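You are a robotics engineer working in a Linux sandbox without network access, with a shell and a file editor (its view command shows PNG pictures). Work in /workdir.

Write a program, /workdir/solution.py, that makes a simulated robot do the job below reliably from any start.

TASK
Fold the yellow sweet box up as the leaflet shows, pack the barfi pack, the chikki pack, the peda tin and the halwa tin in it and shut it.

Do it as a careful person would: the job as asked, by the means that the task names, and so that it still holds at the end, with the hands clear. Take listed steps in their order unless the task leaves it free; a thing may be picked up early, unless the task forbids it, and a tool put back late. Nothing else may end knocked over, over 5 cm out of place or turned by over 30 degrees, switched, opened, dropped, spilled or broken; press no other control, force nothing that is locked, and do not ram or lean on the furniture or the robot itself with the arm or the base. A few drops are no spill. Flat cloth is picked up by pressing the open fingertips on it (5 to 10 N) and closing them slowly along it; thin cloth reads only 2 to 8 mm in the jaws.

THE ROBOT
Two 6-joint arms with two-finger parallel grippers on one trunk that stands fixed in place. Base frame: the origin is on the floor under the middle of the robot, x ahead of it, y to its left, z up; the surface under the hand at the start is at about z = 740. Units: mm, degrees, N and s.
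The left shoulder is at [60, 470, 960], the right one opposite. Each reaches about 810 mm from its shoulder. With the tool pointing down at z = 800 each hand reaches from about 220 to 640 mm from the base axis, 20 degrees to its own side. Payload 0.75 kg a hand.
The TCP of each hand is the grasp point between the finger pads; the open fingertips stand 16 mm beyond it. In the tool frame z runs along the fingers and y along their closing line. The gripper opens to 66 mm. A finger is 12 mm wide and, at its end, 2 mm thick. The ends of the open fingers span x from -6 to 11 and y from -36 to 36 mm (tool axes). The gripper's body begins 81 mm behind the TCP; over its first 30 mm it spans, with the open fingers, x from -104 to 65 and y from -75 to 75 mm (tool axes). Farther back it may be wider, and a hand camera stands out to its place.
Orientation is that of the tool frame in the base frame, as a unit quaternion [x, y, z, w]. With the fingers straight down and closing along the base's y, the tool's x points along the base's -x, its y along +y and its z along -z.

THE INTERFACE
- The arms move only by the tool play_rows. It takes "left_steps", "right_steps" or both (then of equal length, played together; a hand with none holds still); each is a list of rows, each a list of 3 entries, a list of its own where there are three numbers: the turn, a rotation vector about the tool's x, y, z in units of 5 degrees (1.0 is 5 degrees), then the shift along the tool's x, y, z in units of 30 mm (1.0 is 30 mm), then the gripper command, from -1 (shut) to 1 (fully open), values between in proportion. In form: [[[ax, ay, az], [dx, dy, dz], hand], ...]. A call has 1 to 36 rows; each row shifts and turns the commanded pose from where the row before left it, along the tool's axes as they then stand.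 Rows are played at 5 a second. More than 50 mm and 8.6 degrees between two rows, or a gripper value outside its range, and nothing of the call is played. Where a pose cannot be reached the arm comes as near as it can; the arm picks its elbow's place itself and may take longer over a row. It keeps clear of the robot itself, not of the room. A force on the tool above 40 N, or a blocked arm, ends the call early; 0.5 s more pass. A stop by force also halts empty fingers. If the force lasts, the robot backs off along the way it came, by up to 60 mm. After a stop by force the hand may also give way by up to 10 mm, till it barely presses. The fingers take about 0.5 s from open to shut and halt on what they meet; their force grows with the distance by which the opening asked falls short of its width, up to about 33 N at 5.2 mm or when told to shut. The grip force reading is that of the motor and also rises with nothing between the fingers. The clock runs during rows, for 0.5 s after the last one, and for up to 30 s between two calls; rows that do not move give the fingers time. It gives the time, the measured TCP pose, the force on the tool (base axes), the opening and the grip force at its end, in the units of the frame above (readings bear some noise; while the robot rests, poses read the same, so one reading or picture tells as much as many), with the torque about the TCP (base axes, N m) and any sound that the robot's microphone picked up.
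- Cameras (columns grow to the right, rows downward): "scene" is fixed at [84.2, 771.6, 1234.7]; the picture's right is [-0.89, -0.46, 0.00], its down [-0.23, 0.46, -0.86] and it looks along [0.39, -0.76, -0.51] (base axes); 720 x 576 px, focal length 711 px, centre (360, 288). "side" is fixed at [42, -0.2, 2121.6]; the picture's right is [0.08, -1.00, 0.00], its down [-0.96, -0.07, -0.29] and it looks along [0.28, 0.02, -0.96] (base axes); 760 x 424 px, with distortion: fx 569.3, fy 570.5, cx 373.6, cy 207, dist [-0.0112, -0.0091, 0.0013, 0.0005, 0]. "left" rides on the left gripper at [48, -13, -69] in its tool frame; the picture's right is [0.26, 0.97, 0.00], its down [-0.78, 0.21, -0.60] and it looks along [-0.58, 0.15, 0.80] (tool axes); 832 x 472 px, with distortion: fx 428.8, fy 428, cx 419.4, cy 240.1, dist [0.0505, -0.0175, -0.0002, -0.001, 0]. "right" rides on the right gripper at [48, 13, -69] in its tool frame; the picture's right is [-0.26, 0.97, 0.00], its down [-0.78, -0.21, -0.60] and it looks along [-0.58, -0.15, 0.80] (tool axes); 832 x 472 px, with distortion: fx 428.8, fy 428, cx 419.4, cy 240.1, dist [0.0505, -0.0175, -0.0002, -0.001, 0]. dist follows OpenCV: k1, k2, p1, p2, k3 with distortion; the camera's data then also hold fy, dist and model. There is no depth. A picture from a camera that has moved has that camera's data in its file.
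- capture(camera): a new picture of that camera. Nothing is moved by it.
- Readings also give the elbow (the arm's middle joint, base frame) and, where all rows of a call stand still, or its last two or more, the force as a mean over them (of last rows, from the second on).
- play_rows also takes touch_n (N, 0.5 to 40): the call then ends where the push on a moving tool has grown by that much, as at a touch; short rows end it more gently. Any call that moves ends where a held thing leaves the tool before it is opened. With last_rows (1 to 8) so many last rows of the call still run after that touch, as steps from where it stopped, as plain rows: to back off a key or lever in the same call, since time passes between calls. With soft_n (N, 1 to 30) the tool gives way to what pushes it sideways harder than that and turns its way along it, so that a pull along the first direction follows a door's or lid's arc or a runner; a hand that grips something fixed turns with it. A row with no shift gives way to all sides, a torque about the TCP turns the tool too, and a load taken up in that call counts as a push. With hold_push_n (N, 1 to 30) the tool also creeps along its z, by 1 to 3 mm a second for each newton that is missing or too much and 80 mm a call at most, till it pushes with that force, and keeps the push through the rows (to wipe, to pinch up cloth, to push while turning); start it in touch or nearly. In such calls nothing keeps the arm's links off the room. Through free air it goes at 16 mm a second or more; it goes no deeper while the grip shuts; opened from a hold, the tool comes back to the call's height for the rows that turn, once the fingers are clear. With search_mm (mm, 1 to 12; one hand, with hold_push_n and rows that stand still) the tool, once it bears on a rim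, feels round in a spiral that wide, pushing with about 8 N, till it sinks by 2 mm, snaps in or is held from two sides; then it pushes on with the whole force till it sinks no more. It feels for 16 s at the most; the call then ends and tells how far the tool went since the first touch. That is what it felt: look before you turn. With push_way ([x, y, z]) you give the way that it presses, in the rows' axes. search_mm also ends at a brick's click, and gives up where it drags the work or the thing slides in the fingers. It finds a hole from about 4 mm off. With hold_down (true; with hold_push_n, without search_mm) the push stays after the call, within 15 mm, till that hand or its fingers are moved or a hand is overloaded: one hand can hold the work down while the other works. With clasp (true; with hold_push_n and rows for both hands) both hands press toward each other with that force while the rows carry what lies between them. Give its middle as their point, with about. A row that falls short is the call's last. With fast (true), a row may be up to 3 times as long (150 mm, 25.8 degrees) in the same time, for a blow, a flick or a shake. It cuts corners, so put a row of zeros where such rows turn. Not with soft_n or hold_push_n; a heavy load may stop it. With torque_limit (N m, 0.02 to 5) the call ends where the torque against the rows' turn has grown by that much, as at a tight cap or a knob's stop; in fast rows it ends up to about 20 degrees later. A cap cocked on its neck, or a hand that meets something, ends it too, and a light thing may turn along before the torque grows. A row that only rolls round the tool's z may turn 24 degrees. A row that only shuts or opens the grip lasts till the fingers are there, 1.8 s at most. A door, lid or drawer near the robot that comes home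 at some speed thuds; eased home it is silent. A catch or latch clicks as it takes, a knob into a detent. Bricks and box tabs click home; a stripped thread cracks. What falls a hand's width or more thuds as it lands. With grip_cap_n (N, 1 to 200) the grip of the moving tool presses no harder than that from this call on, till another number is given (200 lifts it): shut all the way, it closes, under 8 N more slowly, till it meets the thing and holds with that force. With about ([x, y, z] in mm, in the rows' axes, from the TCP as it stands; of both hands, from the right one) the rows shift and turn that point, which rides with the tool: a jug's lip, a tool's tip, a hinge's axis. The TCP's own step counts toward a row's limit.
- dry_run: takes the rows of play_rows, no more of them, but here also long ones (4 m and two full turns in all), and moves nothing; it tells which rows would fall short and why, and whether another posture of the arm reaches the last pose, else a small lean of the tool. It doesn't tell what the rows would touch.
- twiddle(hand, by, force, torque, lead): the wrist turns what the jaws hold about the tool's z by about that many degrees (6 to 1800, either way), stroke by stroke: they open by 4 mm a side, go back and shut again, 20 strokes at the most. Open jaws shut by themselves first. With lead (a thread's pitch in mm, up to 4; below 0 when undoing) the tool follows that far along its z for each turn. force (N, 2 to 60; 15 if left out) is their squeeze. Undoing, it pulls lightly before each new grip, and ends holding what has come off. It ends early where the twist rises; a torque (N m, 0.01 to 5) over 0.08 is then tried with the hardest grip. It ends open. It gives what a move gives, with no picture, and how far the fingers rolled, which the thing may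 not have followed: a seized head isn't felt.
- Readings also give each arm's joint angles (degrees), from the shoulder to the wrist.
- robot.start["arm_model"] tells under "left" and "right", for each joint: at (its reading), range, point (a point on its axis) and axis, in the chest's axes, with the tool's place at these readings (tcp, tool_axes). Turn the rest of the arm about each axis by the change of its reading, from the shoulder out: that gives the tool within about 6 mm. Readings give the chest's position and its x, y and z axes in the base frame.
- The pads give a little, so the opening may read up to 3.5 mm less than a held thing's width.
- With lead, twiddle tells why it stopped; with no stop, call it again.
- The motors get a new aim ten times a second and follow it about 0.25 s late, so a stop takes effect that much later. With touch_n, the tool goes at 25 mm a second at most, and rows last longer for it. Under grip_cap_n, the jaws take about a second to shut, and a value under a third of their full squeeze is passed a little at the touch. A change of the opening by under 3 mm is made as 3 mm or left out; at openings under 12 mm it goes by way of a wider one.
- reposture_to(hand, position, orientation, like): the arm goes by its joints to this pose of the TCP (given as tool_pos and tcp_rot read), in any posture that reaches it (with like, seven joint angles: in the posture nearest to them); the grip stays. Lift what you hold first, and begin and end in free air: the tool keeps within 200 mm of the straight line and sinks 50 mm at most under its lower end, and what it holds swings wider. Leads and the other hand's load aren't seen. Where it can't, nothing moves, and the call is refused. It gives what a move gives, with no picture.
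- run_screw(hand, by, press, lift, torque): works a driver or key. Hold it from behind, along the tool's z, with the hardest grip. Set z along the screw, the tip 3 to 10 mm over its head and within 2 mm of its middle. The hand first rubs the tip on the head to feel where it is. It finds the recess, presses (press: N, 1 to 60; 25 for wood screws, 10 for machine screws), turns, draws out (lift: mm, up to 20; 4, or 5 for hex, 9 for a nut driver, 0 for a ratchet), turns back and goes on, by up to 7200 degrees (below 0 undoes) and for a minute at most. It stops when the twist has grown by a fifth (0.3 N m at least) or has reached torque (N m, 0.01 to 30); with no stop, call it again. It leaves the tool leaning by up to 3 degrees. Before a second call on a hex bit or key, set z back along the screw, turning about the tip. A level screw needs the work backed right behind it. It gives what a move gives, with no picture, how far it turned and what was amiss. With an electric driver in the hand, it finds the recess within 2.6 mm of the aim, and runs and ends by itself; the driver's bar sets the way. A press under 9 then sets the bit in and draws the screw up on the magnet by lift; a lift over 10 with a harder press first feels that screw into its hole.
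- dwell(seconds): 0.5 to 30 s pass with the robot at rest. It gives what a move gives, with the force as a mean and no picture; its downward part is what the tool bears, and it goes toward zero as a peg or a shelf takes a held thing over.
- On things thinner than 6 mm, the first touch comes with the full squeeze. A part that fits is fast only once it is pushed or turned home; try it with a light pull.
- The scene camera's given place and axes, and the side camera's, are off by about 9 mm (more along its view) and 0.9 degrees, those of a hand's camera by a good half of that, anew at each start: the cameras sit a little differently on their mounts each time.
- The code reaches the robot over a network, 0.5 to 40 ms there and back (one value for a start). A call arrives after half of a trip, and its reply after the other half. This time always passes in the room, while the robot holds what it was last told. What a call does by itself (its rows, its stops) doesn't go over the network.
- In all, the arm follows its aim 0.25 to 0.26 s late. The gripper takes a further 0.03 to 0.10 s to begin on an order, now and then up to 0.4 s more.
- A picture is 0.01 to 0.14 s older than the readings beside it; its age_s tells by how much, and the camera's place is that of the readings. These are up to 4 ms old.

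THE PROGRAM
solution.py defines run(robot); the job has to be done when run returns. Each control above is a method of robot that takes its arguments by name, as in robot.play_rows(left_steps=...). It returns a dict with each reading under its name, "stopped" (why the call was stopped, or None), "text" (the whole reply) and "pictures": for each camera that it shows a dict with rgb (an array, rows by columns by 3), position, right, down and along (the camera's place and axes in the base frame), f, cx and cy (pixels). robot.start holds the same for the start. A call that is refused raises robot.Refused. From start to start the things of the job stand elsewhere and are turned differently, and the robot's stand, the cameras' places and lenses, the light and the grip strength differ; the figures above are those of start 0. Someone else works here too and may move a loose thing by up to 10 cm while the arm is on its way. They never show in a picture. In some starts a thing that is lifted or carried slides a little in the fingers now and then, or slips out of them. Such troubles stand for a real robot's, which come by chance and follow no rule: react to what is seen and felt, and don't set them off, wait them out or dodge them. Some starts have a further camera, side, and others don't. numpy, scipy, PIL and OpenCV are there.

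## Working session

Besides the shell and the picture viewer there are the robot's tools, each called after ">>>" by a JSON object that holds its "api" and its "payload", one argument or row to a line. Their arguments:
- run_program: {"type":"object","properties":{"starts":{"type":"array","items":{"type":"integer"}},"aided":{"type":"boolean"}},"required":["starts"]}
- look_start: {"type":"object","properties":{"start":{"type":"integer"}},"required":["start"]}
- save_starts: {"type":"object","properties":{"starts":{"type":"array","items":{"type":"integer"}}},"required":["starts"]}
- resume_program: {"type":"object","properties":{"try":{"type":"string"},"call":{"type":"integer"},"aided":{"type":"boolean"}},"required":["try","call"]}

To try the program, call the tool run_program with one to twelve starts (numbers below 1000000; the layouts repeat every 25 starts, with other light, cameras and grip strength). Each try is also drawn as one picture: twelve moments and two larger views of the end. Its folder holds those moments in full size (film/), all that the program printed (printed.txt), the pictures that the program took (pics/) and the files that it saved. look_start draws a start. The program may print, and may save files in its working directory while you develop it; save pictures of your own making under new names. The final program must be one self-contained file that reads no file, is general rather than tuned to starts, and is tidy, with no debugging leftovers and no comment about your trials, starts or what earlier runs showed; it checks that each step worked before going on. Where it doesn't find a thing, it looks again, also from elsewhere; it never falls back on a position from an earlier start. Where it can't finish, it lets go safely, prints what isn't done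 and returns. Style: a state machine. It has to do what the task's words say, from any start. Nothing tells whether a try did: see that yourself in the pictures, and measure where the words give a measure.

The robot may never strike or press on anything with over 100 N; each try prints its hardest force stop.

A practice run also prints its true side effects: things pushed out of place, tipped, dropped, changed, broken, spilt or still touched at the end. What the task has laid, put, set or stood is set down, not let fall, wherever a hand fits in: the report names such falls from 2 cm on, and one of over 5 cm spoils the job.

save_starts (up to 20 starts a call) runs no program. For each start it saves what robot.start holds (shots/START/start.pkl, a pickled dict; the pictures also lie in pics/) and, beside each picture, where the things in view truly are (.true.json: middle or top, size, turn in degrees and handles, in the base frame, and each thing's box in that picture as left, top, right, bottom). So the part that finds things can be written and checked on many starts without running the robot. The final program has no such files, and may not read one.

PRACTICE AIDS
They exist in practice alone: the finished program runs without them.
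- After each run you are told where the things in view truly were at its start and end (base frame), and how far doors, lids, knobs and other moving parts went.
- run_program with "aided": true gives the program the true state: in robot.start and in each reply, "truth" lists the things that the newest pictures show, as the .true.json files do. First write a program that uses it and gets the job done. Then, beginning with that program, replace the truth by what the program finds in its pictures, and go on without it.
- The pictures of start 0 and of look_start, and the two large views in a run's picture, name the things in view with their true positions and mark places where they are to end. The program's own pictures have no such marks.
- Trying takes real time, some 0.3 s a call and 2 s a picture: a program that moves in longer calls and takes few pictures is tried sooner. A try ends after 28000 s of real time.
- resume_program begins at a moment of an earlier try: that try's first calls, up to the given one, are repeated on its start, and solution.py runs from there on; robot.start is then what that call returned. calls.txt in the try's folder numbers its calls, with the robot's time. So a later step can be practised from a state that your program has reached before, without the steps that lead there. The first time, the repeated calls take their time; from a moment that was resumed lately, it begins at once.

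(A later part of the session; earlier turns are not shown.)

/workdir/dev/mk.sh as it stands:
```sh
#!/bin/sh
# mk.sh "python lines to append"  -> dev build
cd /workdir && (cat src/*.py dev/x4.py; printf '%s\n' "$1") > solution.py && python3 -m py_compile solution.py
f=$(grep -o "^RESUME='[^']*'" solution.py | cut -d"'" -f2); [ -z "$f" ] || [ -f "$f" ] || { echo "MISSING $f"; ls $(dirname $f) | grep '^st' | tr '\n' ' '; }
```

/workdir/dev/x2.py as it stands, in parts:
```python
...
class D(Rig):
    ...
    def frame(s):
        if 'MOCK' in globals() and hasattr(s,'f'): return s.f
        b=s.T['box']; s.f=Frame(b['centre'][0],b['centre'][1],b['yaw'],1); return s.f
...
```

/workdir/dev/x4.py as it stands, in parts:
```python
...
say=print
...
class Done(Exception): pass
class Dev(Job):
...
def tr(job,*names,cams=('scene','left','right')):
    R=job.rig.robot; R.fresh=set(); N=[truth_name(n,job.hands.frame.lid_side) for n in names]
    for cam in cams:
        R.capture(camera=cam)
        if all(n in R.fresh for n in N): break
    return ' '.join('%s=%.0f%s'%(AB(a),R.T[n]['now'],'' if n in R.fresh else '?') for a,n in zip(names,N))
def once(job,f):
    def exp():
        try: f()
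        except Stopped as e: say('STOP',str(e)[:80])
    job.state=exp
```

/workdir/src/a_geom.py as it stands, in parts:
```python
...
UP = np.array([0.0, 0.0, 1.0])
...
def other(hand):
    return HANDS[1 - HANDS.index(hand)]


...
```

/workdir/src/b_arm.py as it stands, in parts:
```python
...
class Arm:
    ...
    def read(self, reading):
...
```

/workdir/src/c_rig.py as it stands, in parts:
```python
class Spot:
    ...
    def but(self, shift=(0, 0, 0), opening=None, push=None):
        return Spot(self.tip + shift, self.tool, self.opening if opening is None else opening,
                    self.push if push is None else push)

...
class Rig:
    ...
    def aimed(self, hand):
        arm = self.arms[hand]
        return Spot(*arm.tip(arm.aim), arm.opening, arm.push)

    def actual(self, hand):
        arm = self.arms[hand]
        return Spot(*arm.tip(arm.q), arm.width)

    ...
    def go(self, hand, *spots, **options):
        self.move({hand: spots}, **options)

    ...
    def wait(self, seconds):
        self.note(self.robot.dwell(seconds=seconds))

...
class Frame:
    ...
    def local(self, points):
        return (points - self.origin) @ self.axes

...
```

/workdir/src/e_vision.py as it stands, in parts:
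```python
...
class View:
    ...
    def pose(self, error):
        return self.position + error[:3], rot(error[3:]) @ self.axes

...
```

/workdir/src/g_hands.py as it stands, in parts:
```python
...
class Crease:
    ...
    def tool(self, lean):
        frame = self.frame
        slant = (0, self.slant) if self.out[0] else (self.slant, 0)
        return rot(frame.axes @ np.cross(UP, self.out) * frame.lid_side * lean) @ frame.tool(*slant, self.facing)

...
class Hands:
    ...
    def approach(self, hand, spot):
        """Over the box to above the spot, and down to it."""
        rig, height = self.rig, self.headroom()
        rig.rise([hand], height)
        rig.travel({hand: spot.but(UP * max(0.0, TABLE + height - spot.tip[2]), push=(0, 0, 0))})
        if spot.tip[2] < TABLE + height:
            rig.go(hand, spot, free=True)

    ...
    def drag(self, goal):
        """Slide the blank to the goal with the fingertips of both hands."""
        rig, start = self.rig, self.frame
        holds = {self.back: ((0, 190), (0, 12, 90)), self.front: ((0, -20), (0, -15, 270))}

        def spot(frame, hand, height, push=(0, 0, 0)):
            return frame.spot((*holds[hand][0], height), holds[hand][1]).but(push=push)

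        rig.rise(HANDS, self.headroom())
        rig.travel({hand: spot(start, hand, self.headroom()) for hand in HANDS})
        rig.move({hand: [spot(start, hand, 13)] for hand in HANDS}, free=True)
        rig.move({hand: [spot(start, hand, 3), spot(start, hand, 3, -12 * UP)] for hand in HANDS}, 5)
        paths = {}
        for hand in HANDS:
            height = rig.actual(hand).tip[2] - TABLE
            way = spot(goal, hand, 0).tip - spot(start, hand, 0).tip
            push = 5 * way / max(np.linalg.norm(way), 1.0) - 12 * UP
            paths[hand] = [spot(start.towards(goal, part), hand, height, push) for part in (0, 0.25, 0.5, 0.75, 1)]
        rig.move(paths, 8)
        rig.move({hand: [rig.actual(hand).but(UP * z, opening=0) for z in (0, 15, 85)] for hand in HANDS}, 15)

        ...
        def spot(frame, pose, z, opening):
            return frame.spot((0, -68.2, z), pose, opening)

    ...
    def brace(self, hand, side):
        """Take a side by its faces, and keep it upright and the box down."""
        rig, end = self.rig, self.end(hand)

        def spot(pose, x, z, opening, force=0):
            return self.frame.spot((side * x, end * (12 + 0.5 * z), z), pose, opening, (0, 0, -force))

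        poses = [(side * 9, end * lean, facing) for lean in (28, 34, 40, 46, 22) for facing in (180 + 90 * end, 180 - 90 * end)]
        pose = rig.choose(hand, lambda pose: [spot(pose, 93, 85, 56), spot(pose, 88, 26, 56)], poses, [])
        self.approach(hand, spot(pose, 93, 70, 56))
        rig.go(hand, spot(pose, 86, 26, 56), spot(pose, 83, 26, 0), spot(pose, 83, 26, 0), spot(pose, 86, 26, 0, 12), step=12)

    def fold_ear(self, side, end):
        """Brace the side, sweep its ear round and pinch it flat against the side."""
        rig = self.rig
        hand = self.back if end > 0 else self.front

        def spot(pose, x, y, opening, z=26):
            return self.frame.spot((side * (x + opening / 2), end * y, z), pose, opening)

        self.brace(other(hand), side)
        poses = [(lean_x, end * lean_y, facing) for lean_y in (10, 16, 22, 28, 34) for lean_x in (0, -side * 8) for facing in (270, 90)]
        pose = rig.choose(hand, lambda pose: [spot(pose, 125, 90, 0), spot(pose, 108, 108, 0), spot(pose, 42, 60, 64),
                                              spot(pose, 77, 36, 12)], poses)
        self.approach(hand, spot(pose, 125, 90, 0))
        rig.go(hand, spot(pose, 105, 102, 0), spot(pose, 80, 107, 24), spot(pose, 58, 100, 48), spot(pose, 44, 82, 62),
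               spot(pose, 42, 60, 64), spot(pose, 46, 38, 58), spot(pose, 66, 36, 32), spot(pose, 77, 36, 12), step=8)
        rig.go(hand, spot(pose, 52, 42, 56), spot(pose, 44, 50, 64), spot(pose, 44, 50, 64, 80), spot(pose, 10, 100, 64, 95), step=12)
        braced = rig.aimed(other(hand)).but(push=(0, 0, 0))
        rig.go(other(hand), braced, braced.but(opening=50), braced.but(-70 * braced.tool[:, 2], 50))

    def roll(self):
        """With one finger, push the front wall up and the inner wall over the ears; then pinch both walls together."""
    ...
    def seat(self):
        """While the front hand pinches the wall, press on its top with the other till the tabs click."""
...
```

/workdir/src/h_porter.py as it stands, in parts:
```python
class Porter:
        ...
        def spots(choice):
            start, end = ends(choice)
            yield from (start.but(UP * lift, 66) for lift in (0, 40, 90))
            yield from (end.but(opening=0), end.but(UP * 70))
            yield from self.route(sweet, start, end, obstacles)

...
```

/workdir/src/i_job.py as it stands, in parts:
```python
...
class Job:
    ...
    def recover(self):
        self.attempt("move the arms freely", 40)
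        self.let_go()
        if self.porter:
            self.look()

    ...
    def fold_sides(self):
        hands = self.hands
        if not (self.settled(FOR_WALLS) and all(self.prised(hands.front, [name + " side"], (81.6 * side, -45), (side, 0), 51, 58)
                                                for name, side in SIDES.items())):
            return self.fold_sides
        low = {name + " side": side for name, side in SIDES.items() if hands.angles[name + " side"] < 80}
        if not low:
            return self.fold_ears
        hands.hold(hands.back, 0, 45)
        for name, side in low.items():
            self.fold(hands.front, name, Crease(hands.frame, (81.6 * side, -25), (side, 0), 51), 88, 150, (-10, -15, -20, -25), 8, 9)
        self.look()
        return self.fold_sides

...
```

```bash
cd /workdir; cat runs/073_start0/trace.txt | cut -c1-170; echo; cat runs/075_start0/printed.txt | cut -c1-200
```

```text
4 == calibrate t=7
65 == find_sweets t=158
calibrated 28 rms 2.0 max 2.8
68 peer barfi [ 464. -413.] 0.7:[ 463. -407.   55.] e [-0.5 -1.8] 0 z 11.0 t 0
70 peer chikk [ 467. -303.] 0.4:[ 467. -300.   73.] e [-0.3 -3.3] -1 z 10.0 t 0
72 peer peda  [725. 270.] 0.5:[731. 267.   3.] e [ 3.4 -8.5]  z 11.0 t 0
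74 peer halwa [443. 380.] 0.5:[443. 381.   6.] e [ 3.5 -6.9]  z 11.0 t 0
79 look 0.93 [384 43 24] e1.1,-5.4,-0.1
79 == fold_sides t=185
83 drag >> stopped in row 7 (left hand): the force on the tool passed its limit at 40 N (the readings are from after the 
91 look 0.94 [391 25 19] e1.0,-5.1,0.1
95 drag >> stopped in row 6 (left hand): the force on the tool passed its limit at 40 N (the readings are from after the 
103 look 0.93 [392 12 16] e0.8,-5.3,0.2
107 drag >> stopped in row 9 (left hand): the force on the tool passed its limit at 40 N (the readings are from after the 
115 look 0.93 [396 -11 10] e0.1,-4.8,0.2
125 look 0.93 [401 -32 3] e0.4,-5.5,-0.3
139 look 0.95 [402 -32 3] e1.0,-5.3,-0.2 ns=21(20)
154 look 0.95 [401 -33 2] e0.5,-5.9,-0.7 fs=7(7)
162 prise >> stopped in row 10 (right hand): the held thing left the tool; the commanded pose is now the measured one
170 look 0.92 [396 -34 -0] e1.0,-5.1,-0.3 fs=26(26)
192 look 0.92 [393 -34 -2] e0.4,-5.2,0.2 fs=85(85) ffe=-8(-9) fbe=-8(-9) ns=85(86) nfe=0(-12) nbe=1(-12)
192 == fold_ears t=463
206 look 0.93 [392 -30 -5] e0.5,-5.4,0.1 fs=81(81) ffe=85(89) nfe=-14(-12) nbe=-13(-12)
219 look 0.93 [394 -23 -2] e0.6,-4.7,0.2 nfe=91(88)
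232 look 0.93 [393 -27 -4] e0.4,-4.6,-0.6 ns=81(81) nfe=110(88) nbe=79(86)
246 look 0.94 [391 -30 -1] e0.6,-4.7,-0.4 fbe=78(88) nfe=115(88) nbe=76(86)
246 == roll_front t=618
260 look 0.95 [391 -30 -1] e0.4,-5.3,-0.5 to=9(2) in=5(16) nfe=110(88)
266 roll >> stopped in row 36 (right hand): the force on the tool passed its limit at 40 N (the readings are from after th
274 look 0.82 [395 29 2] e1.7,-5.3,-0.2 fr=32(35) to=105(4) in=115(56) fbe=23(88) ns=84(85) nfe=87(88) nbe=21(86)
284 look 0.85 [395 -21 -2] e0.6,-5.2,-0.6 fr=27(32) fbe=80 nbe=77(86)
316 look 0.96 [399 -17 1] e1.4,-4.3,-0.4 fr=53(52) to=38(26) in=111(80) fs=86(86) ffe=89(88) fbe=84(87) nbe=82(86)
322 roll >> stopped in row 33 (right hand): the held thing left the tool; the commanded pose is now the measured one
330 look 0.96 [400 -16 1] e0.3,-4.3,0.2 fr=38(39) to=37(27) in=69(80)
362 look 0.96 [401 -31 0] e0.9,-4.1,-0.6 fr=17(19) fs=81(80)
! TROUBLE could not lock the front wall

266 [ 31. -79.  76.] w60 g0 [-6. -5.  4.] fr=55 to=15 in=64 ns=81 fs=81 nfe=88 ffe=89
268 [ 30. -61.  75.] w48 g0 [-5. -4.  5.] fr=68 to=15 in=66 ns=81 fs=81 nfe=88 ffe=89
270 [ 30. -47.  70.] w35 g3 [-5. -5.  6.] fr=91 to=10 in=56 ns=81 fs=81 nfe=91 ffe=91
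272 [ 31. -46.  60.] w29 g1 [-5. -5.  8.] fr=93 to=17 in=71 ns=80 fs=80 nfe=112 ffe=112
274 [ 31. -44.  57.] w26 g0 [ -9. -11.  18.] fr=93 to=25 in=68 ns=81 fs=81 nfe=114 ffe=114
276 [ 31. -43.  56.] w25 g0 [-13. -16.  27.] fr=93 to=33 in=60 ns=82 fs=82 nfe=116 ffe=115
278 slow >> stopped in row 3 (right hand): the force on the tool passed its limit at 47 N (the readi
STOP stopped in row 3 (right hand): the force on the tool passed its limit at 47 N (t
DONE 278 t=677 {'bring the box to its place of work': 4, 'move the arms freely': 4, 'prise up the fa
```

```bash
cd /workdir; for s in 066_start4 073_start1 073_start7 073_start13; do echo == $s; grep -E "look|==|stopped" runs/$s/trace.txt 2>/dev/null | sed -n '1,200p' | awk '/fold_sides/{f=1} /fold_wings/{f=0} f' | cut -c1-130; done; ls runs/073_start0 | grep '^st' | tr '\n' ' '
```

```text
== 066_start4
== 073_start1
80 == fold_sides t=187
100 look 0.94 [462 -41 2] e0.3,2.0,-0.2
110 look 0.93 [409 18 1] e-0.3,2.3,-0.2
124 look 0.92 [409 18 1] e0.4,2.2,-0.2 ns=21(21)
134 look 0.93 [398 28 0] e0.9,1.6,0.4
148 look 0.92 [397 28 1] e0.2,2.3,-0.1 fs=3(4)
156 prise >> stopped in row 10 (left hand): the held thing left the tool; the commanded pose is now the measured one
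164 look 0.91 [394 82 19] e1.0,0.9,-0.4 tilt2 fr=7(4) fs=22(22) nbe=-3(0)
174 look 0.91 [403 35 4] e0.2,2.0,0.5 fr=2(0)
196 look 0.92 [403 35 5] e0.9,1.6,-0.0 to=4(0) in=-4(1) fs=85(85) ffe=-10(-9) fbe=-10(-9) ns=86(87) nfe=-13(-13) nbe=-13(-13)
196 == fold_ears t=475
210 look 0.92 [402 31 8] e1.0,2.2,-0.1 fs=81(81) ffe=86(88)
220 look 0.92 [400 30 6] e0.6,1.6,0.4
230 look 0.92 [398 30 5] e0.2,2.6,0.5
240 look 0.92 [399 29 5] e0.8,1.6,-0.2
253 look 0.92 [400 24 2] e1.2,1.5,-0.2 ns=81(81) nfe=91(89)
268 look 0.91 [403 33 6] e0.4,2.2,-0.1 nfe=81(81) nbe=74(89)
278 look 0.91 [400 30 4] e0.7,1.6,0.6 nbe=76(88)
292 look 0.91 [398 31 2] e1.0,1.9,-0.1 fbe=82(88) nbe=80(88)
292 == roll_front t=723
306 look 0.90 [398 31 2] e0.9,2.0,-0.0 to=1(2) ffe=90(88) fbe=85(88)
320 look 0.91 [398 31 2] e0.7,1.3,0.1 ffe=85(87) ns=86(86)
334 look 0.90 [397 32 2] e0.2,1.6,0.2 fbe=79(88)
348 look 0.90 [398 31 2] e0.5,1.1,0.1 to=10(4) in=4(13) nfe=103(81) nbe=83(88)
354 roll >> stopped in row 36 (left hand): the force on the tool passed its limit at 40 N (the readings are from after the
362 look 0.94 [399 -39 -0] e1.3,1.9,-0.0 fr=35(33) to=17(30) in=43(30) ffe=90(88) nfe=99(89)
372 look 0.88 [399 18 2] e1.3,1.5,-0.3 ffe=103(88) nfe=91(89) nbe=80(88)
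402 look 0.94 [400 11 2] e0.9,1.3,-0.1 fr=90(90) to=111(78) in=75(101) fs=89(89) ffe=84(90) fbe=84(87) nfe=84(90) nbe=84(88)
== 073_start7
81 == fold_sides t=199
101 look 0.98 [422 -112 -0] e-1.9,-1.9,-0.4
111 carry >> stopped in row 2 (left hand): the held thing left the tool; the commanded pose is now the measured one
119 look 0.98 [422 -112 -0] e-1.9,-1.6,-0.4
129 look 0.98 [411 -44 2] e-1.8,-1.1,0.2
139 look 0.95 [401 -34 2] e-1.0,-1.6,-0.4
153 look 0.94 [401 -34 2] e-2.0,-1.6,-0.3 ns=15(15)
167 look 0.95 [400 -34 1] e-2.1,-1.1,-0.0 fs=6(7)
181 look 0.95 [396 -34 -1] e-1.8,-0.9,0.1 fs=21(22)
203 look 0.93 [394 -34 -2] e-1.2,-1.6,0.3 fs=85(85) ffe=-8(-8) fbe=-8(-8) ns=88(88) nfe=-20(-19) nbe=-19(-19)
203 == fold_ears t=488
217 look 0.97 [395 -30 -5] e-1.5,-1.4,0.3 fs=81(81) ffe=92(90)
231 look 0.96 [396 -22 -1] e-2.0,-1.4,0.1 ns=81(81) nfe=105(89)
244 look 0.95 [397 -28 -3] e-1.1,-0.9,-0.1 nfe=115(89) nbe=86(85)
258 look 0.95 [397 -30 -1] e-1.9,-1.5,-0.1 fbe=77(88) nfe=86(89) nbe=80(85)
258 == roll_front t=648
272 look 0.96 [397 -30 -1] e-2.1,-0.2,-0.0 to=10(2) in=7(17) nfe=90(89)
304 look 0.98 [398 -25 -0] e-1.2,-0.6,-0.4 fr=51(52) to=45(9) in=53(81) ffe=69(89) fbe=88(87) ns=88(89)
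310 roll >> stopped in row 36 (right hand): the force on the tool passed its limit at 40 N (the readings are from after th
318 look 0.98 [400 -20 1] e-1.2,-0.1,-0.2 to=38(9) ffe=96(90)
324 roll >> stopped in row 36 (right hand): the force on the tool passed its limit at 40 N (the readings are from after th
332 look 0.98 [402 -14 2] e-1.3,-0.4,-0.3
338 roll >> stopped in row 36 (right hand): the force on the tool passed its limit at 40 N (the readings are from after th
346 look 0.92 [405 -9 3] e-1.4,-0.0,0.0 fr=90(52) to=93(8) in=128(81) ffe=90(90) nbe=71(85)
== 073_start13
84 == fold_sides t=213
104 look 0.92 [405 94 15] e-3.1,2.7,-0.0
114 look 0.94 [405 38 2] e-2.4,2.6,-0.2
128 look 0.95 [405 37 2] e-2.2,2.4,-0.3 ns=21(22)
142 look 0.94 [406 39 2] e-1.8,2.6,-0.2 fs=11(11)
156 look 0.94 [406 39 2] e-2.2,2.5,0.2 fs=27(28)
178 look 0.95 [405 38 3] e-2.1,2.4,-0.4 to=4(-0) in=-5(-0) fs=85(85) ffe=-9(-9) fbe=-9(-9) ns=87(87) nfe=-15(-14) nbe=-14(-14)
178 == fold_ears t=450
192 look 0.93 [405 34 6] e-1.7,2.4,-0.3 fs=81(81) ffe=91(88)
202 look 0.93 [399 30 2] e-2.1,2.7,-0.2 ffe=111(88)
217 look 0.94 [399 21 -2] e-1.9,2.2,0.1 ffe=118(88) ns=81(81) nfe=91(88)
230 look 0.90 [401 28 1] e-2.2,2.4,0.4 ffe=112(87) nfe=105(80) nbe=83(89)
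244 look 0.90 [400 31 -1] e-2.5,2.0,0.3 ffe=117(87) fbe=81(88) nbe=91(89)
244 == roll_front t=630
258 look 0.89 [400 32 -1] e-2.5,2.1,0.2 to=9(2) in=7(16) ffe=106(87) nfe=0(80) nbe=85(89)
264 roll >> stopped in row 36 (left hand): the force on the tool passed its limit at 40 N (the readings are from after the
272 look 0.97 [401 -19 -6] e-1.7,2.4,0.4 fr=36(36) to=13(3) in=48(57) ffe=100(88) fbe=70(88) ns=85(85) nfe=54(88) nbe=80(89)
282 look 0.92 [402 25 1] e-1.4,2.0,-0.2 fbe=83(88) nfe=60(88) nbe=83(89)
314 look 0.98 [405 22 -0] e-2.4,1.0,-0.5 fr=52(52) to=47(34) in=62(79) fs=86(86) ffe=66(87) nfe=88(88)
336 seat >> stopped in row 2 (right hand): the force on the tool passed its limit at 42 N (the readings are from after the
  !call 339 hands -6 table 151 margin 19 x 250 leaflet 194 recover look travel
345 look 0.94 [413 10 -3] e-2.4,1.7,-0.0 fr=21(17) to=11(36) in=104(80) fs=83(83) ffe=102(88) fbe=70(87) nfe=66(88)
355 look 0.97 [402 26 -0] e-2.2,2.2,-0.1 fbe=81(87) nfe=64(88) nbe=80(88)
377 seat >> stopped in row 2 (right hand): the force on the tool passed its limit at 40 N (the readings are from after the
  !call 380 hands -6 table 151 margin 19 x 247 leaflet 196 recover look travel
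386 look 0.98 [408 26 1] e-1.6,1.1,0.4 to=7(36) ffe=87(87) fbe=83(87) nfe=85(88) nbe=83(88)
st004.pkl st065.pkl st079.pkl st091.pkl st103.pkl st115.pkl st125.pkl st139.pkl st154.pkl st170.pkl st192.pkl st206.pkl st219.pkl st232.pkl st246.pkl st260.pkl st274.pkl st284.pkl st316.pkl st330.pkl st362.pkl 
```

```bash
cd /workdir; python3 - <<'E'
import re
p='src/g_hands.py'; s=open(p).read()
s=s.replace('''        """Take a side by its faces, and keep it upright and the box down."""''','''        """Take a side by its faces and keep the box down, the side leaning out a little; returns the spot for setting it upright."""''')
s=s.replace('''spot(pose, 86, 26, 0, 12), step=12)
''','''spot(pose, 86, 26, 0, 12), step=12)
        return spot(pose, 79, 26, 0)
''')
s=s.replace("        self.brace(other(hand), side)\n","        upright = self.brace(other(hand), side)\n")
s=s.replace('''        braced = rig.aimed(other(hand)).but(push=(0, 0, 0))
        rig.go(other(hand), braced, braced.but(opening=50), braced.but(-70 * braced.tool[:, 2], 50))
''','''        rig.go(other(hand), upright, upright, upright.but(opening=50), upright.but(-70 * upright.tool[:, 2], 50))
''')
open(p,'w').write(s)
p='src/i_job.py'; s=open(p).read()
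s=s.replace('''(side, 0), 51), 88, 150,''','''(side, 0), 51), 92, 160,''').replace('''hands.angles[name + " side"] < 80}''','''hands.angles[name + " side"] < 86}''')
open(p,'w').write(s)
E
cat > dev/e28.py <<'E'
def prepare(job):
    rig=job.rig; H=job.hands; go=rig.go; roll=H.roll; wait=rig.wait
    def rep(hand):
        A=rig.actual(hand); ar=rig.arms[hand]
        fi=max((H.frame.local(A.tip+g*A.opening/2*A.tool[:,1]) for g in(-1,1)),key=lambda p:p[1])
        say(rig.robot.n,fi.round(),'w%.0f g%.0f'%(ar.width,ar.squeeze),ar.force.round(),rig.clicks,tr(job,'front','top','inner','near side','far side','near front ear','far front ear',cams=(hand,'scene')))
    def slow(hand,*spots,**k):
        if len(spots)<10: return go(hand,*spots,**k)
        go(hand,*spots[:4],**k); rep(hand)
        for s in spots[4:]:
            go(hand,s,**k); rep(hand)
    def r():
        rig.go=slow; roll(); rep(H.front); rig.wait=lambda s:(wait(s),rep(H.front)); H.seat(); raise Done
    H.roll=r
    job.recover=lambda:(_ for _ in ()).throw(Done()) if rig.go is slow else Dev.recover(job)
E
sh dev/mk.sh "RESUME='/workdir/runs/073_start0/st170.pkl'
$(cat dev/e28.py)"
```

```text
(no output)
```

>>> {"api": "resume_program", "payload": {
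  "try": "073_start0",
  "call": 170,
  "aided": true
}}

```text
start 0: the program ran to its end; ended at 682 s after 113 calls; force stops 4, the hardest at 46 N; side effects: sweet box is still touched; sweet box inner is still touched; picture: runs/076_start0/film.png
truly, at the start (base frame, mm): yellow sweet box middle [383.0, 48.0, 741.0], turned 24.0 degrees; barfi pack middle [463.0, -405.0, 751.0], turned -125.0 degrees; yellow sweet box inside top [382.0, 50.0, 743.0], turned 24.0 degrees; chikki pack middle [467.0, -297.0, 750.0], turned -106.0 degrees; peda tin middle [728.0, 275.0, 751.0], turned 142.0 degrees; halwa tin middle [440.0, 388.0, 751.0], turned -7.0 degrees; yellow sweet box back wall middle [343.0, 137.0, 741.0], turned to -0.0 degrees (shut 90.0, open 0.0); yellow sweet box lid middle [306.0, 221.0, 741.0], turned to -0.0 degrees (shut 90.0, open 0.0); yellow sweet box left back ear middle [246.0, 93.0, 741.0], turned to 0.0 degrees (shut 90.0, open 0.0); yellow sweet box left lid wing middle [217.0, 184.0, 741.0], turned to 0.0 degrees (shut 90.0, open 0.0); yellow sweet box left front ear middle [325.0, -85.0, 741.0], turned to -0.0 degrees (shut 90.0, open 0.0); yellow sweet box right back ear middle [441.0, 180.0, 741.0], turned to 0.0 degrees (shut 90.0, open 0.0); yellow sweet box right lid wing middle [392.0, 263.0, 741.0], turned to 0.0 degrees (shut 90.0, open 0.0); yellow sweet box left side middle [285.0, 4.0, 741.0], turned to -0.0 degrees (shut 90.0, open 0.0); yellow sweet box lid flap middle [270.0, 301.0, 741.0], turned to 0.0 degrees (shut 90.0, open 0.0); yellow sweet box right side middle [481.0, 92.0, 741.0], turned to -0.0 degrees (shut 90.0, open 0.0)
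truly, at the end (base frame, mm): yellow sweet box middle [400.0, -25.0, 741.0], turned 1.0 degrees; barfi pack middle [463.0, -405.0, 751.0], turned -125.0 degrees; yellow sweet box inside top [400.0, -23.0, 743.0], turned 1.0 degrees; chikki pack middle [467.0, -297.0, 750.0], turned -106.0 degrees; peda tin middle [728.0, 275.0, 751.0], turned 142.0 degrees; halwa tin middle [440.0, 388.0, 751.0], turned -7.0 degrees; yellow sweet box wall top middle [402.0, -91.0, 795.0], turned to 47.9 degrees (shut 90.0, open 0.0); yellow sweet box back wall middle [399.0, 73.0, 742.0], turned to 0.3 degrees (shut 90.0, open 0.0); yellow sweet box inner wall middle [401.0, -64.0, 795.0], turned to 44.0 degrees (shut 90.0, open 0.0); yellow sweet box right front ear middle [460.0, -79.0, 770.0], turned to 116.1 degrees (shut 90.0, open 0.0); yellow sweet box front wall middle [402.0, -95.0, 767.0], turned to 92.5 degrees (shut 90.0, open 0.0); yellow sweet box right back ear middle [455.0, 45.0, 770.0], turned to 88.3 degrees (shut 90.0, open 0.0); yellow sweet box left back ear middle [343.0, 44.0, 770.0], turned to 86.6 degrees (shut 90.0, open 0.0); yellow sweet box right side middle [485.0, -23.0, 767.0], turned to 83.5 degrees (shut 90.0, open 0.0); yellow sweet box left front ear middle [342.0, -80.0, 770.0], turned to 119.1 degrees (shut 90.0, open 0.0); yellow sweet box left side middle [316.0, -26.0, 767.0], turned to 83.5 degrees (shut 90.0, open 0.0)
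truly, parts that move: yellow sweet box back wall turns from 90 (shut) to 0 (open) degrees: -0 at the start, -0.2 to 0.4 on the way, 0.3 at the end; yellow sweet box lid turns from 90 (shut) to 0 (open) degrees: -0 at the start, -0.5 to 0.4 on the way, -0.1 at the end; yellow sweet box left back ear turns from 90 (shut) to 0 (open) degrees: 0 at the start, -73.3 to 166.1 on the way, 86.6 at the end; yellow sweet box left lid wing turns from 90 (shut) to 0 (open) degrees: 0 at the start, 0 to 0.4 on the way, 0.4 at the end; yellow sweet box left front ear turns from 90 (shut) to 0 (open) degrees: -0 at the start, -73.4 to 172 on the way, 119.1 at the end; yellow sweet box right back ear turns from 90 (shut) to 0 (open) degrees: 0 at the start, -70.1 to 172 on the way, 88.3 at the end; yellow sweet box right lid wing turns from 90 (shut) to 0 (open) degrees: 0 at the start, 0 to 0.8 on the way, 0.6 at the end; yellow sweet box left side turns from 90 (shut) to 0 (open) degrees: -0 at the start, -0 to 159.3 on the way, 83.5 at the end
265 [  28. -141.   53.] w20 g0 [ 0. -3. -4.] 0 fr=15 to=14 in=42 ns=83 fs=82 nfe=89 ffe=88
267 [  29. -121.   63.] w46 g0 [-6. -5.  4.] 0 fr=23 to=16 in=56 ns=83 fs=82 nfe=89 ffe=88
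269 [  30. -101.   70.] w58 g0 [-4. -6.  4.] 0 fr=49 to=13 in=49 ns=83 fs=82 nfe=89 ffe=88
271 [ 29. -78.  76.] w61 g0 [-6. -4.  5.] 0 fr=69 to=11 in=44 ns=83 fs=82 nfe=89 ffe=88
273 [ 30. -62.  75.] w48 g0 [-4. -4.  5.] 0 fr=84 to=10 in=42 ns=83 fs=82 nfe=89 ffe=88
275 [ 29. -51.  67.] w34 g0 [-7. -8.  6.] 0 fr=93 to=15 in=48 ns=83 fs=82 nfe=114 ffe=110
277 [ 30. -47.  61.] w28 g0 [-5. -5.  7.] 0 fr=93 to=28 in=56 ns=82 fs=82 nfe=115 ffe=113
279 [ 31. -45.  57.] w25 g0 [ -8. -10.  17.] 0 fr=93 to=41 in=51 ns=83 fs=83 nfe=118 ffe=114
281 [ 31. -45.  57.] w26 g0 [-14. -15.  28.] 0 fr=93 to=46 in=46 ns=83 fs=83 nfe=119 ffe=115
283 slow >> stopped in row 3 (right hand): the force on the tool passed its limit at 46 N (the readi
until 283
```

```bash
cd /workdir; cat runs/076_start0/trace.txt | cut -c1-170; grep -A1 -E "fold_ear" runs/076_start0/log.txt | head -32 | cut -c1-140
```

```text
170 == fold_sides t=395
192 look 0.94 [394 -33 -1] e0.2,-5.5,-0.3 to=6(-0) in=-5(-0) fs=91(91) ffe=-34(-33) fbe=-33(-33) ns=94(94) nfe=-42(-40) nbe=-41(-41)
192 == fold_ears t=463
205 look 0.95 [391 -29 -4] e1.2,-5.7,-0.4 fs=83(82) ffe=85(88)
218 look 0.93 [398 -25 -1] e-0.2,-5.3,-0.4 ns=83(82) nfe=104(89)
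231 look 0.94 [402 -27 -3] e-0.0,-5.2,0.3 nfe=91(89) nbe=78(87)
245 look 0.95 [400 -31 -0] e0.7,-4.7,-0.2 fbe=78(88) nfe=111(89)
245 == roll_front t=620
259 look 0.92 [400 -31 -0] e1.0,-4.3,-0.2 in=4(16) nfe=92(89) nbe=82(87)
283 slow >> stopped in row 3 (right hand): the force on the tool passed its limit at 46 N (the readings are from after the
until 283
194 play fold_ear.brace.approach l F[ 2 -2  2] w56 g0 r F[ 4  1 -3] w66 g0
      l e[ 0.4 -1.   2.3]
195 play fold_ears.fold_ear.brace l F[-5  4 19] w2 g33 r F[ 4  0 -3] w66 g0
      l e[ 0.3 -0.3  5.1]
196 play fold_ear.approach.travel l F[-1  2 18] w2 g33 r F[-10  -7   1] w0 g25
      r e[0.  0.2 0.4]
197 play fold_ears.fold_ear.approach l F[-1  1 20] w2 g33 r F[1 0 3] w0 g26
      r e[-0.5  1.   1. ]
198 play fold_ears.fold_ear l F[ 4 -3 18] w2 g33 r F[-10  -8   2] w12 g0
      r e[-0.1 -1.  -0.3]
199 play fold_ears.fold_ear l F[ 2 -2 18] w2 g33 r F[ 8  7 -3] w64 g0
      r e[-0.9  0.6 -1.8]
200 play fold_ears.fold_ear l F[12 -6 -4] w50 g0 r F[ 8  6 -2] w64 g0
      l e[ 0.5  0.4 -4.1]
201 play fold_ears.look.rise l F[ 0  0 -5] w50 g0 r F[ 8  6 -2] w64 g0
      l e[-1.2  0.4 -5.1]
202 play fold_ears.look.travel l F[ 8  1 -3] w66 g0 r F[ 7  1 -4] w64 g0
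      r e[0.4 0.6 1. ] l e[ 0.3 -0.6 -0.1]
203 capt fold_ears.look.take {'camera': 'left'}
204 capt fold_ears.look.take {'camera': 'right'}
205 capt fold_ears.look.take {'camera': 'scene'}
206 play brace.approach.travel l F[-2  4  2] w56 g0 r F[ 4  1 -2] w64 g0
--
207 play fold_ear.brace.approach l F[-1  0  1] w56 g0 r F[ 5  0 -2] w64 g0
      l e[-0.7  0.2 -1.1]
208 play fold_ears.fold_ear.brace l F[ 4 -8  8] w2 g33 r F[ 4  0 -2] w64 g0
      l e[ 0.2  1.7 -0.8]
209 play fold_ear.approach.travel l F[ 3 -6  7] w2 g33 r F[-3 -4  2] w0 g26
      r e[-2.6 -5.8 -5.8]
210 play fold_ears.fold_ear.approach l F[ 3 -4  8] w2 g33 r F[-3 -8 18] w0 g26
      r e[1.3 2.3 5.7]
211 play fold_ears.fold_ear l F[ 2 -2  9] w2 g33 r F[ 7  4 -5] w12 g1
```

```bash
cd /workdir; python3 - <<'E'
p='src/g_hands.py'; s=open(p).read()
s=s.replace('''        return spot(pose, 79, 26, 0)
''','''        return spot((-side * 4, *pose[1:]), 80, 26, 0, 4)
''')
s=s.replace('''        rig.go(other(hand), upright, upright, upright.but(opening=50), upright.but(-70 * upright.tool[:, 2], 50))
''','''        rig.go(other(hand), upright)
        rig.wait(3)
        upright = upright.but(push=(0, 0, 0))
        rig.go(other(hand), upright, upright.but(opening=50), upright.but(-70 * upright.tool[:, 2], 50))
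''')
open(p,'w').write(s)
E
cat > dev/e29.py <<'E'
def prepare(job):
    rig=job.rig; H=job.hands; go=rig.go; wait=rig.wait
    def rep(t): say(rig.robot.n,t,tr(job,'near side','far side','near front ear','far front ear',cams=('scene','left','right')),rig.robot.T['box']['tilt'])
    def g(hand,*s,**k):
        go(hand,*s,**k); rep('go%d'%len(s))
    rig.go=g; rig.wait=lambda s:(wait(s),rep('wait'))
    def f():
        H.fold_ear(1,-1); rig.wait(5); H.fold_ear(-1,-1); rig.wait(5)
    once(job,f)
E
sh dev/mk.sh "RESUME='/workdir/runs/076_start0/st192.pkl'
$(cat dev/e29.py)"
```

```text
(no output)
```

>>> {"api": "resume_program", "payload": {
  "try": "076_start0",
  "call": 192,
  "aided": true
}}

```text
start 0: the program ran to its end; ended at 542 s after 57 calls; force stops 0; side effects: none; picture: runs/077_start0/film.png
truly, at the start (base frame, mm): yellow sweet box middle [383.0, 48.0, 741.0], turned 24.0 degrees; barfi pack middle [463.0, -405.0, 751.0], turned -125.0 degrees; yellow sweet box inside top [382.0, 50.0, 743.0], turned 24.0 degrees; chikki pack middle [467.0, -297.0, 750.0], turned -106.0 degrees; peda tin middle [728.0, 275.0, 751.0], turned 142.0 degrees; halwa tin middle [440.0, 388.0, 751.0], turned -7.0 degrees; yellow sweet box back wall middle [343.0, 137.0, 741.0], turned to -0.0 degrees (shut 90.0, open 0.0); yellow sweet box lid middle [306.0, 221.0, 741.0], turned to -0.0 degrees (shut 90.0, open 0.0); yellow sweet box left back ear middle [246.0, 93.0, 741.0], turned to 0.0 degrees (shut 90.0, open 0.0); yellow sweet box left lid wing middle [217.0, 184.0, 741.0], turned to 0.0 degrees (shut 90.0, open 0.0); yellow sweet box left front ear middle [325.0, -85.0, 741.0], turned to -0.0 degrees (shut 90.0, open 0.0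); yellow sweet box right back ear middle [441.0, 180.0, 741.0], turned to 0.0 degrees (shut 90.0, open 0.0); yellow sweet box right lid wing middle [392.0, 263.0, 741.0], turned to 0.0 degrees (shut 90.0, open 0.0); yellow sweet box left side middle [285.0, 4.0, 741.0], turned to -0.0 degrees (shut 90.0, open 0.0); yellow sweet box lid flap middle [270.0, 301.0, 741.0], turned to 0.0 degrees (shut 90.0, open 0.0); yellow sweet box right side middle [481.0, 92.0, 741.0], turned to -0.0 degrees (shut 90.0, open 0.0)
truly, at the end (base frame, mm): yellow sweet box middle [393.0, -33.0, 742.0], turned -1.0 degrees; barfi pack middle [463.0, -405.0, 751.0], turned -125.0 degrees; yellow sweet box inside top [393.0, -31.0, 743.0], turned -1.0 degrees; chikki pack middle [467.0, -297.0, 750.0], turned -106.0 degrees; peda tin middle [728.0, 275.0, 751.0], turned 142.0 degrees; halwa tin middle [440.0, 388.0, 751.0], turned -7.0 degrees; yellow sweet box left back ear middle [299.0, 62.0, 767.0], turned to -31.1 degrees (shut 90.0, open 0.0); yellow sweet box left front ear middle [339.0, -100.0, 766.0], turned to 88.8 degrees (shut 90.0, open 0.0); yellow sweet box left side middle [312.0, -31.0, 767.0], turned to 91.3 degrees (shut 90.0, open 0.0); yellow sweet box back wall middle [395.0, 65.0, 742.0], turned to 0.1 degrees (shut 90.0, open 0.0); yellow sweet box front wall middle [390.0, -130.0, 742.0], turned to 0.4 degrees (shut 90.0, open 0.0); yellow sweet box wall top middle [390.0, -159.0, 742.0], turned to -0.1 degrees (shut 90.0, open 0.0); yellow sweet box inner wall middle [389.0, -187.0, 742.0], turned to -0.1 degrees (shut 90.0, open 0.0); yellow sweet box right front ear middle [443.0, -103.0, 766.0], turned to 88.0 degrees (shut 90.0, open 0.0); yellow sweet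 box left lid wing middle [301.0, 162.0, 742.0], turned to 0.4 degrees (shut 90.0, open 0.0); yellow sweet box lid middle [397.0, 157.0, 742.0], turned to -0.1 degrees (shut 90.0, open 0.0)
truly, parts that move: yellow sweet box back wall turns from 90 (shut) to 0 (open) degrees: -0 at the start, -0 to 0.4 on the way, 0.1 at the end; yellow sweet box lid turns from 90 (shut) to 0 (open) degrees: -0 at the start, -0.4 to -0 on the way, -0.1 at the end; yellow sweet box left back ear turns from 90 (shut) to 0 (open) degrees: 0 at the start, -73.3 to 0.2 on the way, -31.1 at the end; yellow sweet box left lid wing turns from 90 (shut) to 0 (open) degrees: 0 at the start, 0 to 0.4 on the way, 0.4 at the end; yellow sweet box left front ear turns from 90 (shut) to 0 (open) degrees: -0 at the start, -73.4 to 172 on the way, 88.8 at the end; yellow sweet box right back ear turns from 90 (shut) to 0 (open) degrees: 0 at the start, -70.1 to 0.3 on the way, -25.4 at the end; yellow sweet box right lid wing turns from 90 (shut) to 0 (open) degrees: 0 at the start, 0 to 0.7 on the way, 0.7 at the end; yellow sweet box left side turns from 90 (shut) to 0 (open) degrees: -0 at the start, -0 to 159.3 on the way, 91.3 at the end
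194 go1 ns=94 fs=91 nfe=-40? ffe=-33 0
198 go4 ns=94 fs=82 nfe=-40? ffe=-33 0
203 go1 ns=94 fs=82 nfe=-40? ffe=-33 0
207 go8 ns=94 fs=82 nfe=-40? ffe=170 0
211 go4 ns=94 fs=81 nfe=-40 ffe=88 0
213 go1 ns=94 fs=92 nfe=-40 ffe=88 0
215 wait ns=94 fs=92 nfe=-40 ffe=88 0
217 go3 ns=94? fs=92 nfe=-40 ffe=88 0
221 wait ns=94? fs=92 nfe=-40 ffe=88 0
227 go1 ns=94 fs=92 nfe=-40 ffe=88 0
229 go4 ns=82 fs=91 nfe=-37 ffe=88 0
232 go1 ns=82 fs=91 nfe=-37 ffe=88 0
234 go8 ns=82 fs=91 nfe=172 ffe=88 0
236 go4 ns=82 fs=91 nfe=89 ffe=88 0
238 go1 ns=92 fs=91 nfe=89 ffe=88 0
240 wait ns=92 fs=91 nfe=89 ffe=88 0
242 go3 ns=91 fs=91? nfe=89 ffe=88 0
246 wait ns=91 fs=91? nfe=89 ffe=88 0
DONE 249 t=542 {'bring the box to its place of work': 4, 'move the arms freely': 4, 'prise up the fa
```

```bash
cd /workdir; python3 - <<'E'
p='src/g_hands.py'; s=open(p).read()
s=s.replace("[spot(pose, 125, 90, 0), spot(pose, 108, 108, 0)","[spot(pose, 132, 74, 0), spot(pose, 108, 108, 0)")
s=s.replace('''        self.approach(hand, spot(pose, 125, 90, 0))
        rig.go(hand, spot(pose, 105, 102, 0),''','''        self.approach(hand, spot(pose, 132, 74, 0))
        rig.go(hand, spot(pose, 122, 91, 0), spot(pose, 105, 102, 0),''')
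s=s.replace("-12 * UP","-9 * UP").replace("- 12 * UP","- 9 * UP")
open(p,'w').write(s)
p='src/i_job.py'; s=open(p).read()
s=s.replace('''(side, 0), 51), 92, 160,''','''(side, 0), 51), 91, 157,''')
open(p,'w').write(s)
E
grep -n "9 \* UP" src/g_hands.py
sh dev/mk.sh "RESUME='/workdir/runs/073_start0/st170.pkl'
$(cat dev/e28.py)"
```

```text
99:        rig.move({hand: [spot(start, hand, 3), spot(start, hand, 3, -9 * UP)] for hand in HANDS}, 5)
104:            push = 5 * way / max(np.linalg.norm(way), 1.0) - 9 * UP
```

>>> {"api": "resume_program", "payload": {
  "try": "073_start0",
  "call": 170,
  "aided": true
}}

```text
start 0: the program ran to its end; ended at 778 s after 176 calls; force stops 2, the hardest at 46 N; side effects: none; picture: runs/078_start0/film.png
truly, at the start (base frame, mm): yellow sweet box middle [383.0, 48.0, 741.0], turned 24.0 degrees; barfi pack middle [463.0, -405.0, 751.0], turned -125.0 degrees; yellow sweet box inside top [382.0, 50.0, 743.0], turned 24.0 degrees; chikki pack middle [467.0, -297.0, 750.0], turned -106.0 degrees; peda tin middle [728.0, 275.0, 751.0], turned 142.0 degrees; halwa tin middle [440.0, 388.0, 751.0], turned -7.0 degrees; yellow sweet box back wall middle [343.0, 137.0, 741.0], turned to -0.0 degrees (shut 90.0, open 0.0); yellow sweet box lid middle [306.0, 221.0, 741.0], turned to -0.0 degrees (shut 90.0, open 0.0); yellow sweet box left back ear middle [246.0, 93.0, 741.0], turned to 0.0 degrees (shut 90.0, open 0.0); yellow sweet box left lid wing middle [217.0, 184.0, 741.0], turned to 0.0 degrees (shut 90.0, open 0.0); yellow sweet box left front ear middle [325.0, -85.0, 741.0], turned to -0.0 degrees (shut 90.0, open 0.0); yellow sweet box right back ear middle [441.0, 180.0, 741.0],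 turned to 0.0 degrees (shut 90.0, open 0.0); yellow sweet box right lid wing middle [392.0, 263.0, 741.0], turned to 0.0 degrees (shut 90.0, open 0.0); yellow sweet box left side middle [285.0, 4.0, 741.0], turned to -0.0 degrees (shut 90.0, open 0.0); yellow sweet box lid flap middle [270.0, 301.0, 741.0], turned to 0.0 degrees (shut 90.0, open 0.0); yellow sweet box right side middle [481.0, 92.0, 741.0], turned to -0.0 degrees (shut 90.0, open 0.0)
truly, at the end (base frame, mm): yellow sweet box middle [397.0, -31.0, 742.0], turned 0.0 degrees; barfi pack middle [463.0, -405.0, 751.0], turned -125.0 degrees; yellow sweet box inside top [397.0, -30.0, 743.0], turned 0.0 degrees; chikki pack middle [467.0, -297.0, 750.0], turned -106.0 degrees; peda tin middle [728.0, 275.0, 751.0], turned 142.0 degrees; halwa tin middle [440.0, 388.0, 751.0], turned -7.0 degrees; yellow sweet box inner wall middle [396.0, -109.0, 793.0], turned to 76.8 degrees (shut 90.0, open 0.0); yellow sweet box wall top middle [396.0, -134.0, 785.0], turned to 40.0 degrees (shut 90.0, open 0.0); yellow sweet box right front ear middle [449.0, -101.0, 768.0], turned to 87.5 degrees (shut 90.0, open 0.0); yellow sweet box front wall middle [396.0, -119.0, 762.0], turned to 52.2 degrees (shut 90.0, open 0.0); yellow sweet box left side middle [316.0, -31.0, 767.0], turned to 91.4 degrees (shut 90.0, open 0.0); yellow sweet box left back ear middle [345.0, 39.0, 766.0], turned to 86.3 degrees (shut 90.0, open 0.0); yellow sweet box left front ear middle [345.0, -100.0, 766.0], turned to 88.5 degrees (shut 90.0, open 0.0); yellow sweet box right side middle [479.0, -32.0, 767.0], turned to 87.9 degrees (shut 90.0, open 0.0); yellow sweet box back wall middle [397.0, 66.0, 742.0], turned to -0.0 degrees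 (shut 90.0, open 0.0); yellow sweet box right back ear middle [451.0, 37.0, 768.0], turned to 89.0 degrees (shut 90.0, open 0.0)
truly, parts that move: yellow sweet box back wall turns from 90 (shut) to 0 (open) degrees: -0 at the start, -0.8 to 0.3 on the way, -0 at the end; yellow sweet box lid turns from 90 (shut) to 0 (open) degrees: -0 at the start, -0.4 to 0.1 on the way, -0.1 at the end; yellow sweet box left back ear turns from 90 (shut) to 0 (open) degrees: 0 at the start, -67.3 to 166.7 on the way, 86.3 at the end; yellow sweet box left lid wing turns from 90 (shut) to 0 (open) degrees: 0 at the start, 0 to 0.4 on the way, 0.3 at the end; yellow sweet box left front ear turns from 90 (shut) to 0 (open) degrees: -0 at the start, -67.3 to 170.8 on the way, 88.5 at the end; yellow sweet box right back ear turns from 90 (shut) to 0 (open) degrees: 0 at the start, -34.3 to 172 on the way, 89 at the end; yellow sweet box right lid wing turns from 90 (shut) to 0 (open) degrees: 0 at the start, 0 to 0.7 on the way, 0.6 at the end; yellow sweet box left side turns from 90 (shut) to 0 (open) degrees: -0 at the start, -0 to 157.5 on the way, 91.4 at the end
263 prise >> stopped in row 2 (right hand): the force on the tool passed its limit at 45 N (the read
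281 prise >> stopped in row 2 (right hand): the force on the tool passed its limit at 46 N (the read
296 [  31. -140.   55.] w20 g0 [-0. -3. -5.] 0 fr=15 to=17 in=41 ns=92 fs=87 nfe=88 ffe=88
298 [  32. -119.   63.] w46 g0 [-3. -4.  4.] 0 fr=21 to=19 in=58 ns=92 fs=87 nfe=88 ffe=88
300 [ 32. -99.  70.] w58 g0 [-6. -4.  4.] 0 fr=32 to=19 in=67 ns=92 fs=87 nfe=88 ffe=88
302 [ 32. -79.  74.] w58 g0 [-4. -5.  4.] 0 fr=48 to=19 in=70 ns=92 fs=87 nfe=88 ffe=88
304 [ 31. -61.  74.] w48 g0 [-5. -4.  3.] 0 fr=62 to=18 in=72 ns=92 fs=87 nfe=89 ffe=88
306 [ 30. -48.  69.] w35 g1 [-4. -4.  6.] 0 fr=88 to=13 in=58 ns=92 fs=87 nfe=90 ffe=90
308 [ 30. -46.  60.] w30 g0 [-6. -6.  7.] 0 fr=90 to=19 in=72 ns=92 fs=87 nfe=90 ffe=90
310 [ 30. -47.  49.] w24 g2 [-1. -5.  7.] 0 fr=90 to=19 in=102 ns=92 fs=87 nfe=90 ffe=90
312 [ 28. -47.  33.] w24 g1 [-4. -6.  5.] 0 fr=90 to=17 in=127 ns=92 fs=87 nfe=90 ffe=90
314 [ 23. -47.  24.] w38 g2 [1. 3. 4.] 0 fr=90 to=18 in=134 ns=92 fs=88 nfe=90 ffe=90
316 [ 22. -47.  16.] w38 g1 [-1.  2.  6.] 0 fr=90 to=24 in=133 ns=92 fs=89 nfe=90 ffe=90
318 [ 23. -44.   9.] w36 g1 [-7. -5.  4.] 0 fr=90 to=22 in=132 ns=92 fs=89 nfe=90 ffe=90
320 [ 22. -49.   7.] w23 g6 [5. 8. 2.] 0 fr=90 to=27 in=133 ns=92 fs=89 nfe=90 ffe=90
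328 [ 26. -60.   3.] w20 g5 [3. 3. 8.] 0 fr=90 to=35 in=129 ns=92 fs=90 nfe=90 ffe=90
331 [ 26. -60.   3.] w20 g4 [2. 3. 7.] 0 fr=90 to=49 in=117 ns=92 fs=90 nfe=90 ffe=90
334 [ 26. -60.   3.] w20 g5 [2. 4. 7.] 0 fr=90 to=68 in=99 ns=92 fs=89 nfe=90 ffe=90
337 [ 27. -60.   4.] w20 g5 [2. 2. 8.] 0 fr=90 to=71 in=96 ns=92 fs=89 nfe=90 ffe=90
340 [ 27. -60.   4.] w20 g4 [2. 2. 6.] 0 fr=90 to=75 in=94 ns=92 fs=89 nfe=90 ffe=90
343 [ 26. -60.   3.] w20 g4 [1. 2. 7.] 0 fr=90 to=75 in=94 ns=92 fs=89 nfe=90 ffe=90
until 346
```

```bash
cd /workdir; cat runs/078_start0/trace.txt | cut -c1-150 | head -20; grep -A1 -E "^(25[5-9]|26[0-3]|27[4-9]|28[0-1]|28[6-9]|29[0-2]) " runs/078_start0/log.txt | grep -v '^--' | paste - - | cut -c1-170
```

```text
170 == fold_sides t=395
192 look 0.95 [393 -33 -2] e0.0,-5.3,-0.6 to=5(-0) in=-4(-0) fs=87(87) ffe=-15(-15) fbe=-17(-15) ns=93(92) nfe=-38(-36) nbe=-37(-36)
192 == fold_ears t=463
207 look 0.94 [395 -33 -1] e0.4,-4.3,-0.5 ffe=85(88)
223 look 0.96 [394 -37 -2] e-0.0,-4.6,-0.4 nfe=96(88) nbe=-29(-28)
238 look 0.95 [393 -39 -3] e-0.3,-4.9,0.2 nfe=101(88) nbe=85(87)
254 look 0.94 [390 -41 -2] e0.2,-4.6,-0.6 fbe=83(90)
254 == roll_front t=640
263 prise >> stopped in row 2 (right hand): the force on the tool passed its limit at 45 N (the readings are from after the
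272 look 0.92 [391 -40 -2] e0.6,-4.9,-0.6 to=2(-1) in=0(3) ffe=96(88) fbe=78(90) nfe=87(88)
281 prise >> stopped in row 2 (right hand): the force on the tool passed its limit at 46 N (the readings are from after the
290 look 0.93 [391 -40 -1] e0.6,-4.7,-0.5 to=9(1) in=4(14) fbe=81(89)
until 346
255 play hold.approach.travel l F[-6  6  2] w0 g26 r F[ 6  1 -3] w66 g0	      l e[-2.3 -0.3  0.1]
256 play prised.hold.approach l F[-6  5  4] w0 g26 r F[ 5  0 -3] w66 g0	      l e[ 0.1 -0.4 -0. ]
257 play roll_front.prised.hold l F[-3  1 25] w0 g26 r F[ 5  0 -4] w66 g0	      l e[ 0.5 -0.2  1.5]
258 play prise.approach.travel l F[-3  2 24] w0 g25 r F[-5 -5  1] w66 g0	      r e[-0.6 -2.  -1.5]
259 play prised.prise.approach l F[-2  1 25] w0 g26 r F[0 1 3] w66 g0	      r e[-0.8  0.5 -0.7]
260 play roll_front.prised.prise l F[ 1 -1 22] w0 g26 r F[-4 -3 30] w66 g0	      r e[-3.  -2.  -0.1]
261 play roll_front.prised.prise l F[-2  2 26] w0 g26 r F[-7 -9 10] w61 g8	      r e[-3.1  0.3 -0.4]
262 play roll_front.prised.prise l F[ 0  1 25] w0 g26 r F[-10 -18  32] w44 g0	      r e[ 3.5 -2.4  4.4]
263 play roll_front.prised.prise l F[-2  2  5] w0 g26 r F[3 4 6] w56 g0	      r e[  5.2   8.9 -40.6]
274 play prised.hold.approach l F[-6  5  3] w0 g24 r F[-2  0  1] w66 g0	      l e[ 1.  -0.2  0.9]
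275 play roll_front.prised.hold l F[ 4 -4 22] w0 g24 r F[-1  1  1] w66 g0	      l e[1.8 0.7 1.7]
276 play prise.approach.travel l F[ 2 -4 22] w0 g24 r F[-5 -3  2] w66 g0	      r e[-0.2 -0.3 -1.1]
277 play prised.prise.approach l F[ 3 -4 21] w0 g23 r F[0 1 3] w66 g0	      r e[-0.1  0.8 -0.7]
278 play roll_front.prised.prise l F[ 4 -6 20] w0 g24 r F[-2 -1 25] w66 g0	      r e[-1.4  0.1 -0.2]
279 play roll_front.prised.prise l F[ 2 -3 22] w0 g24 r F[-3 -5  8] w62 g8	      r e[-1.   0.9 -0.4]
280 play roll_front.prised.prise l F[ 3 -2 22] w0 g24 r F[-10 -15  30] w44 g0	      r e[ 4.  -1.1  5.2]
281 play roll_front.prised.prise l F[-4  2  5] w0 g24 r F[0 1 6] w65 g0	      r e[  6.   11.5 -39.2]
286 repo recover.look.travel l F[ 6  0 -3] w66 g0 r F[ 5  0 -1] w66 g0	287 repo recover.look.travel l F[4 1 0] w66 g0 r F[ 5  0 -2] w66 g0
288 capt recover.look.take {'camera': 'left'}	289 capt recover.look.take {'camera': 'right'}
290 capt recover.look.take {'camera': 'scene'}	291 play hold.approach.travel l F[-6  6  2] w0 g25 r F[ 3  1 -1] w66 g0
      l e[0.9 0.  0.7]	292 play hold.approach.slow l F[-6  6  3] w0 g25 r F[ 2  0 -1] w66 g0
      l e[ 1.4 -0.4  1.3]	
```

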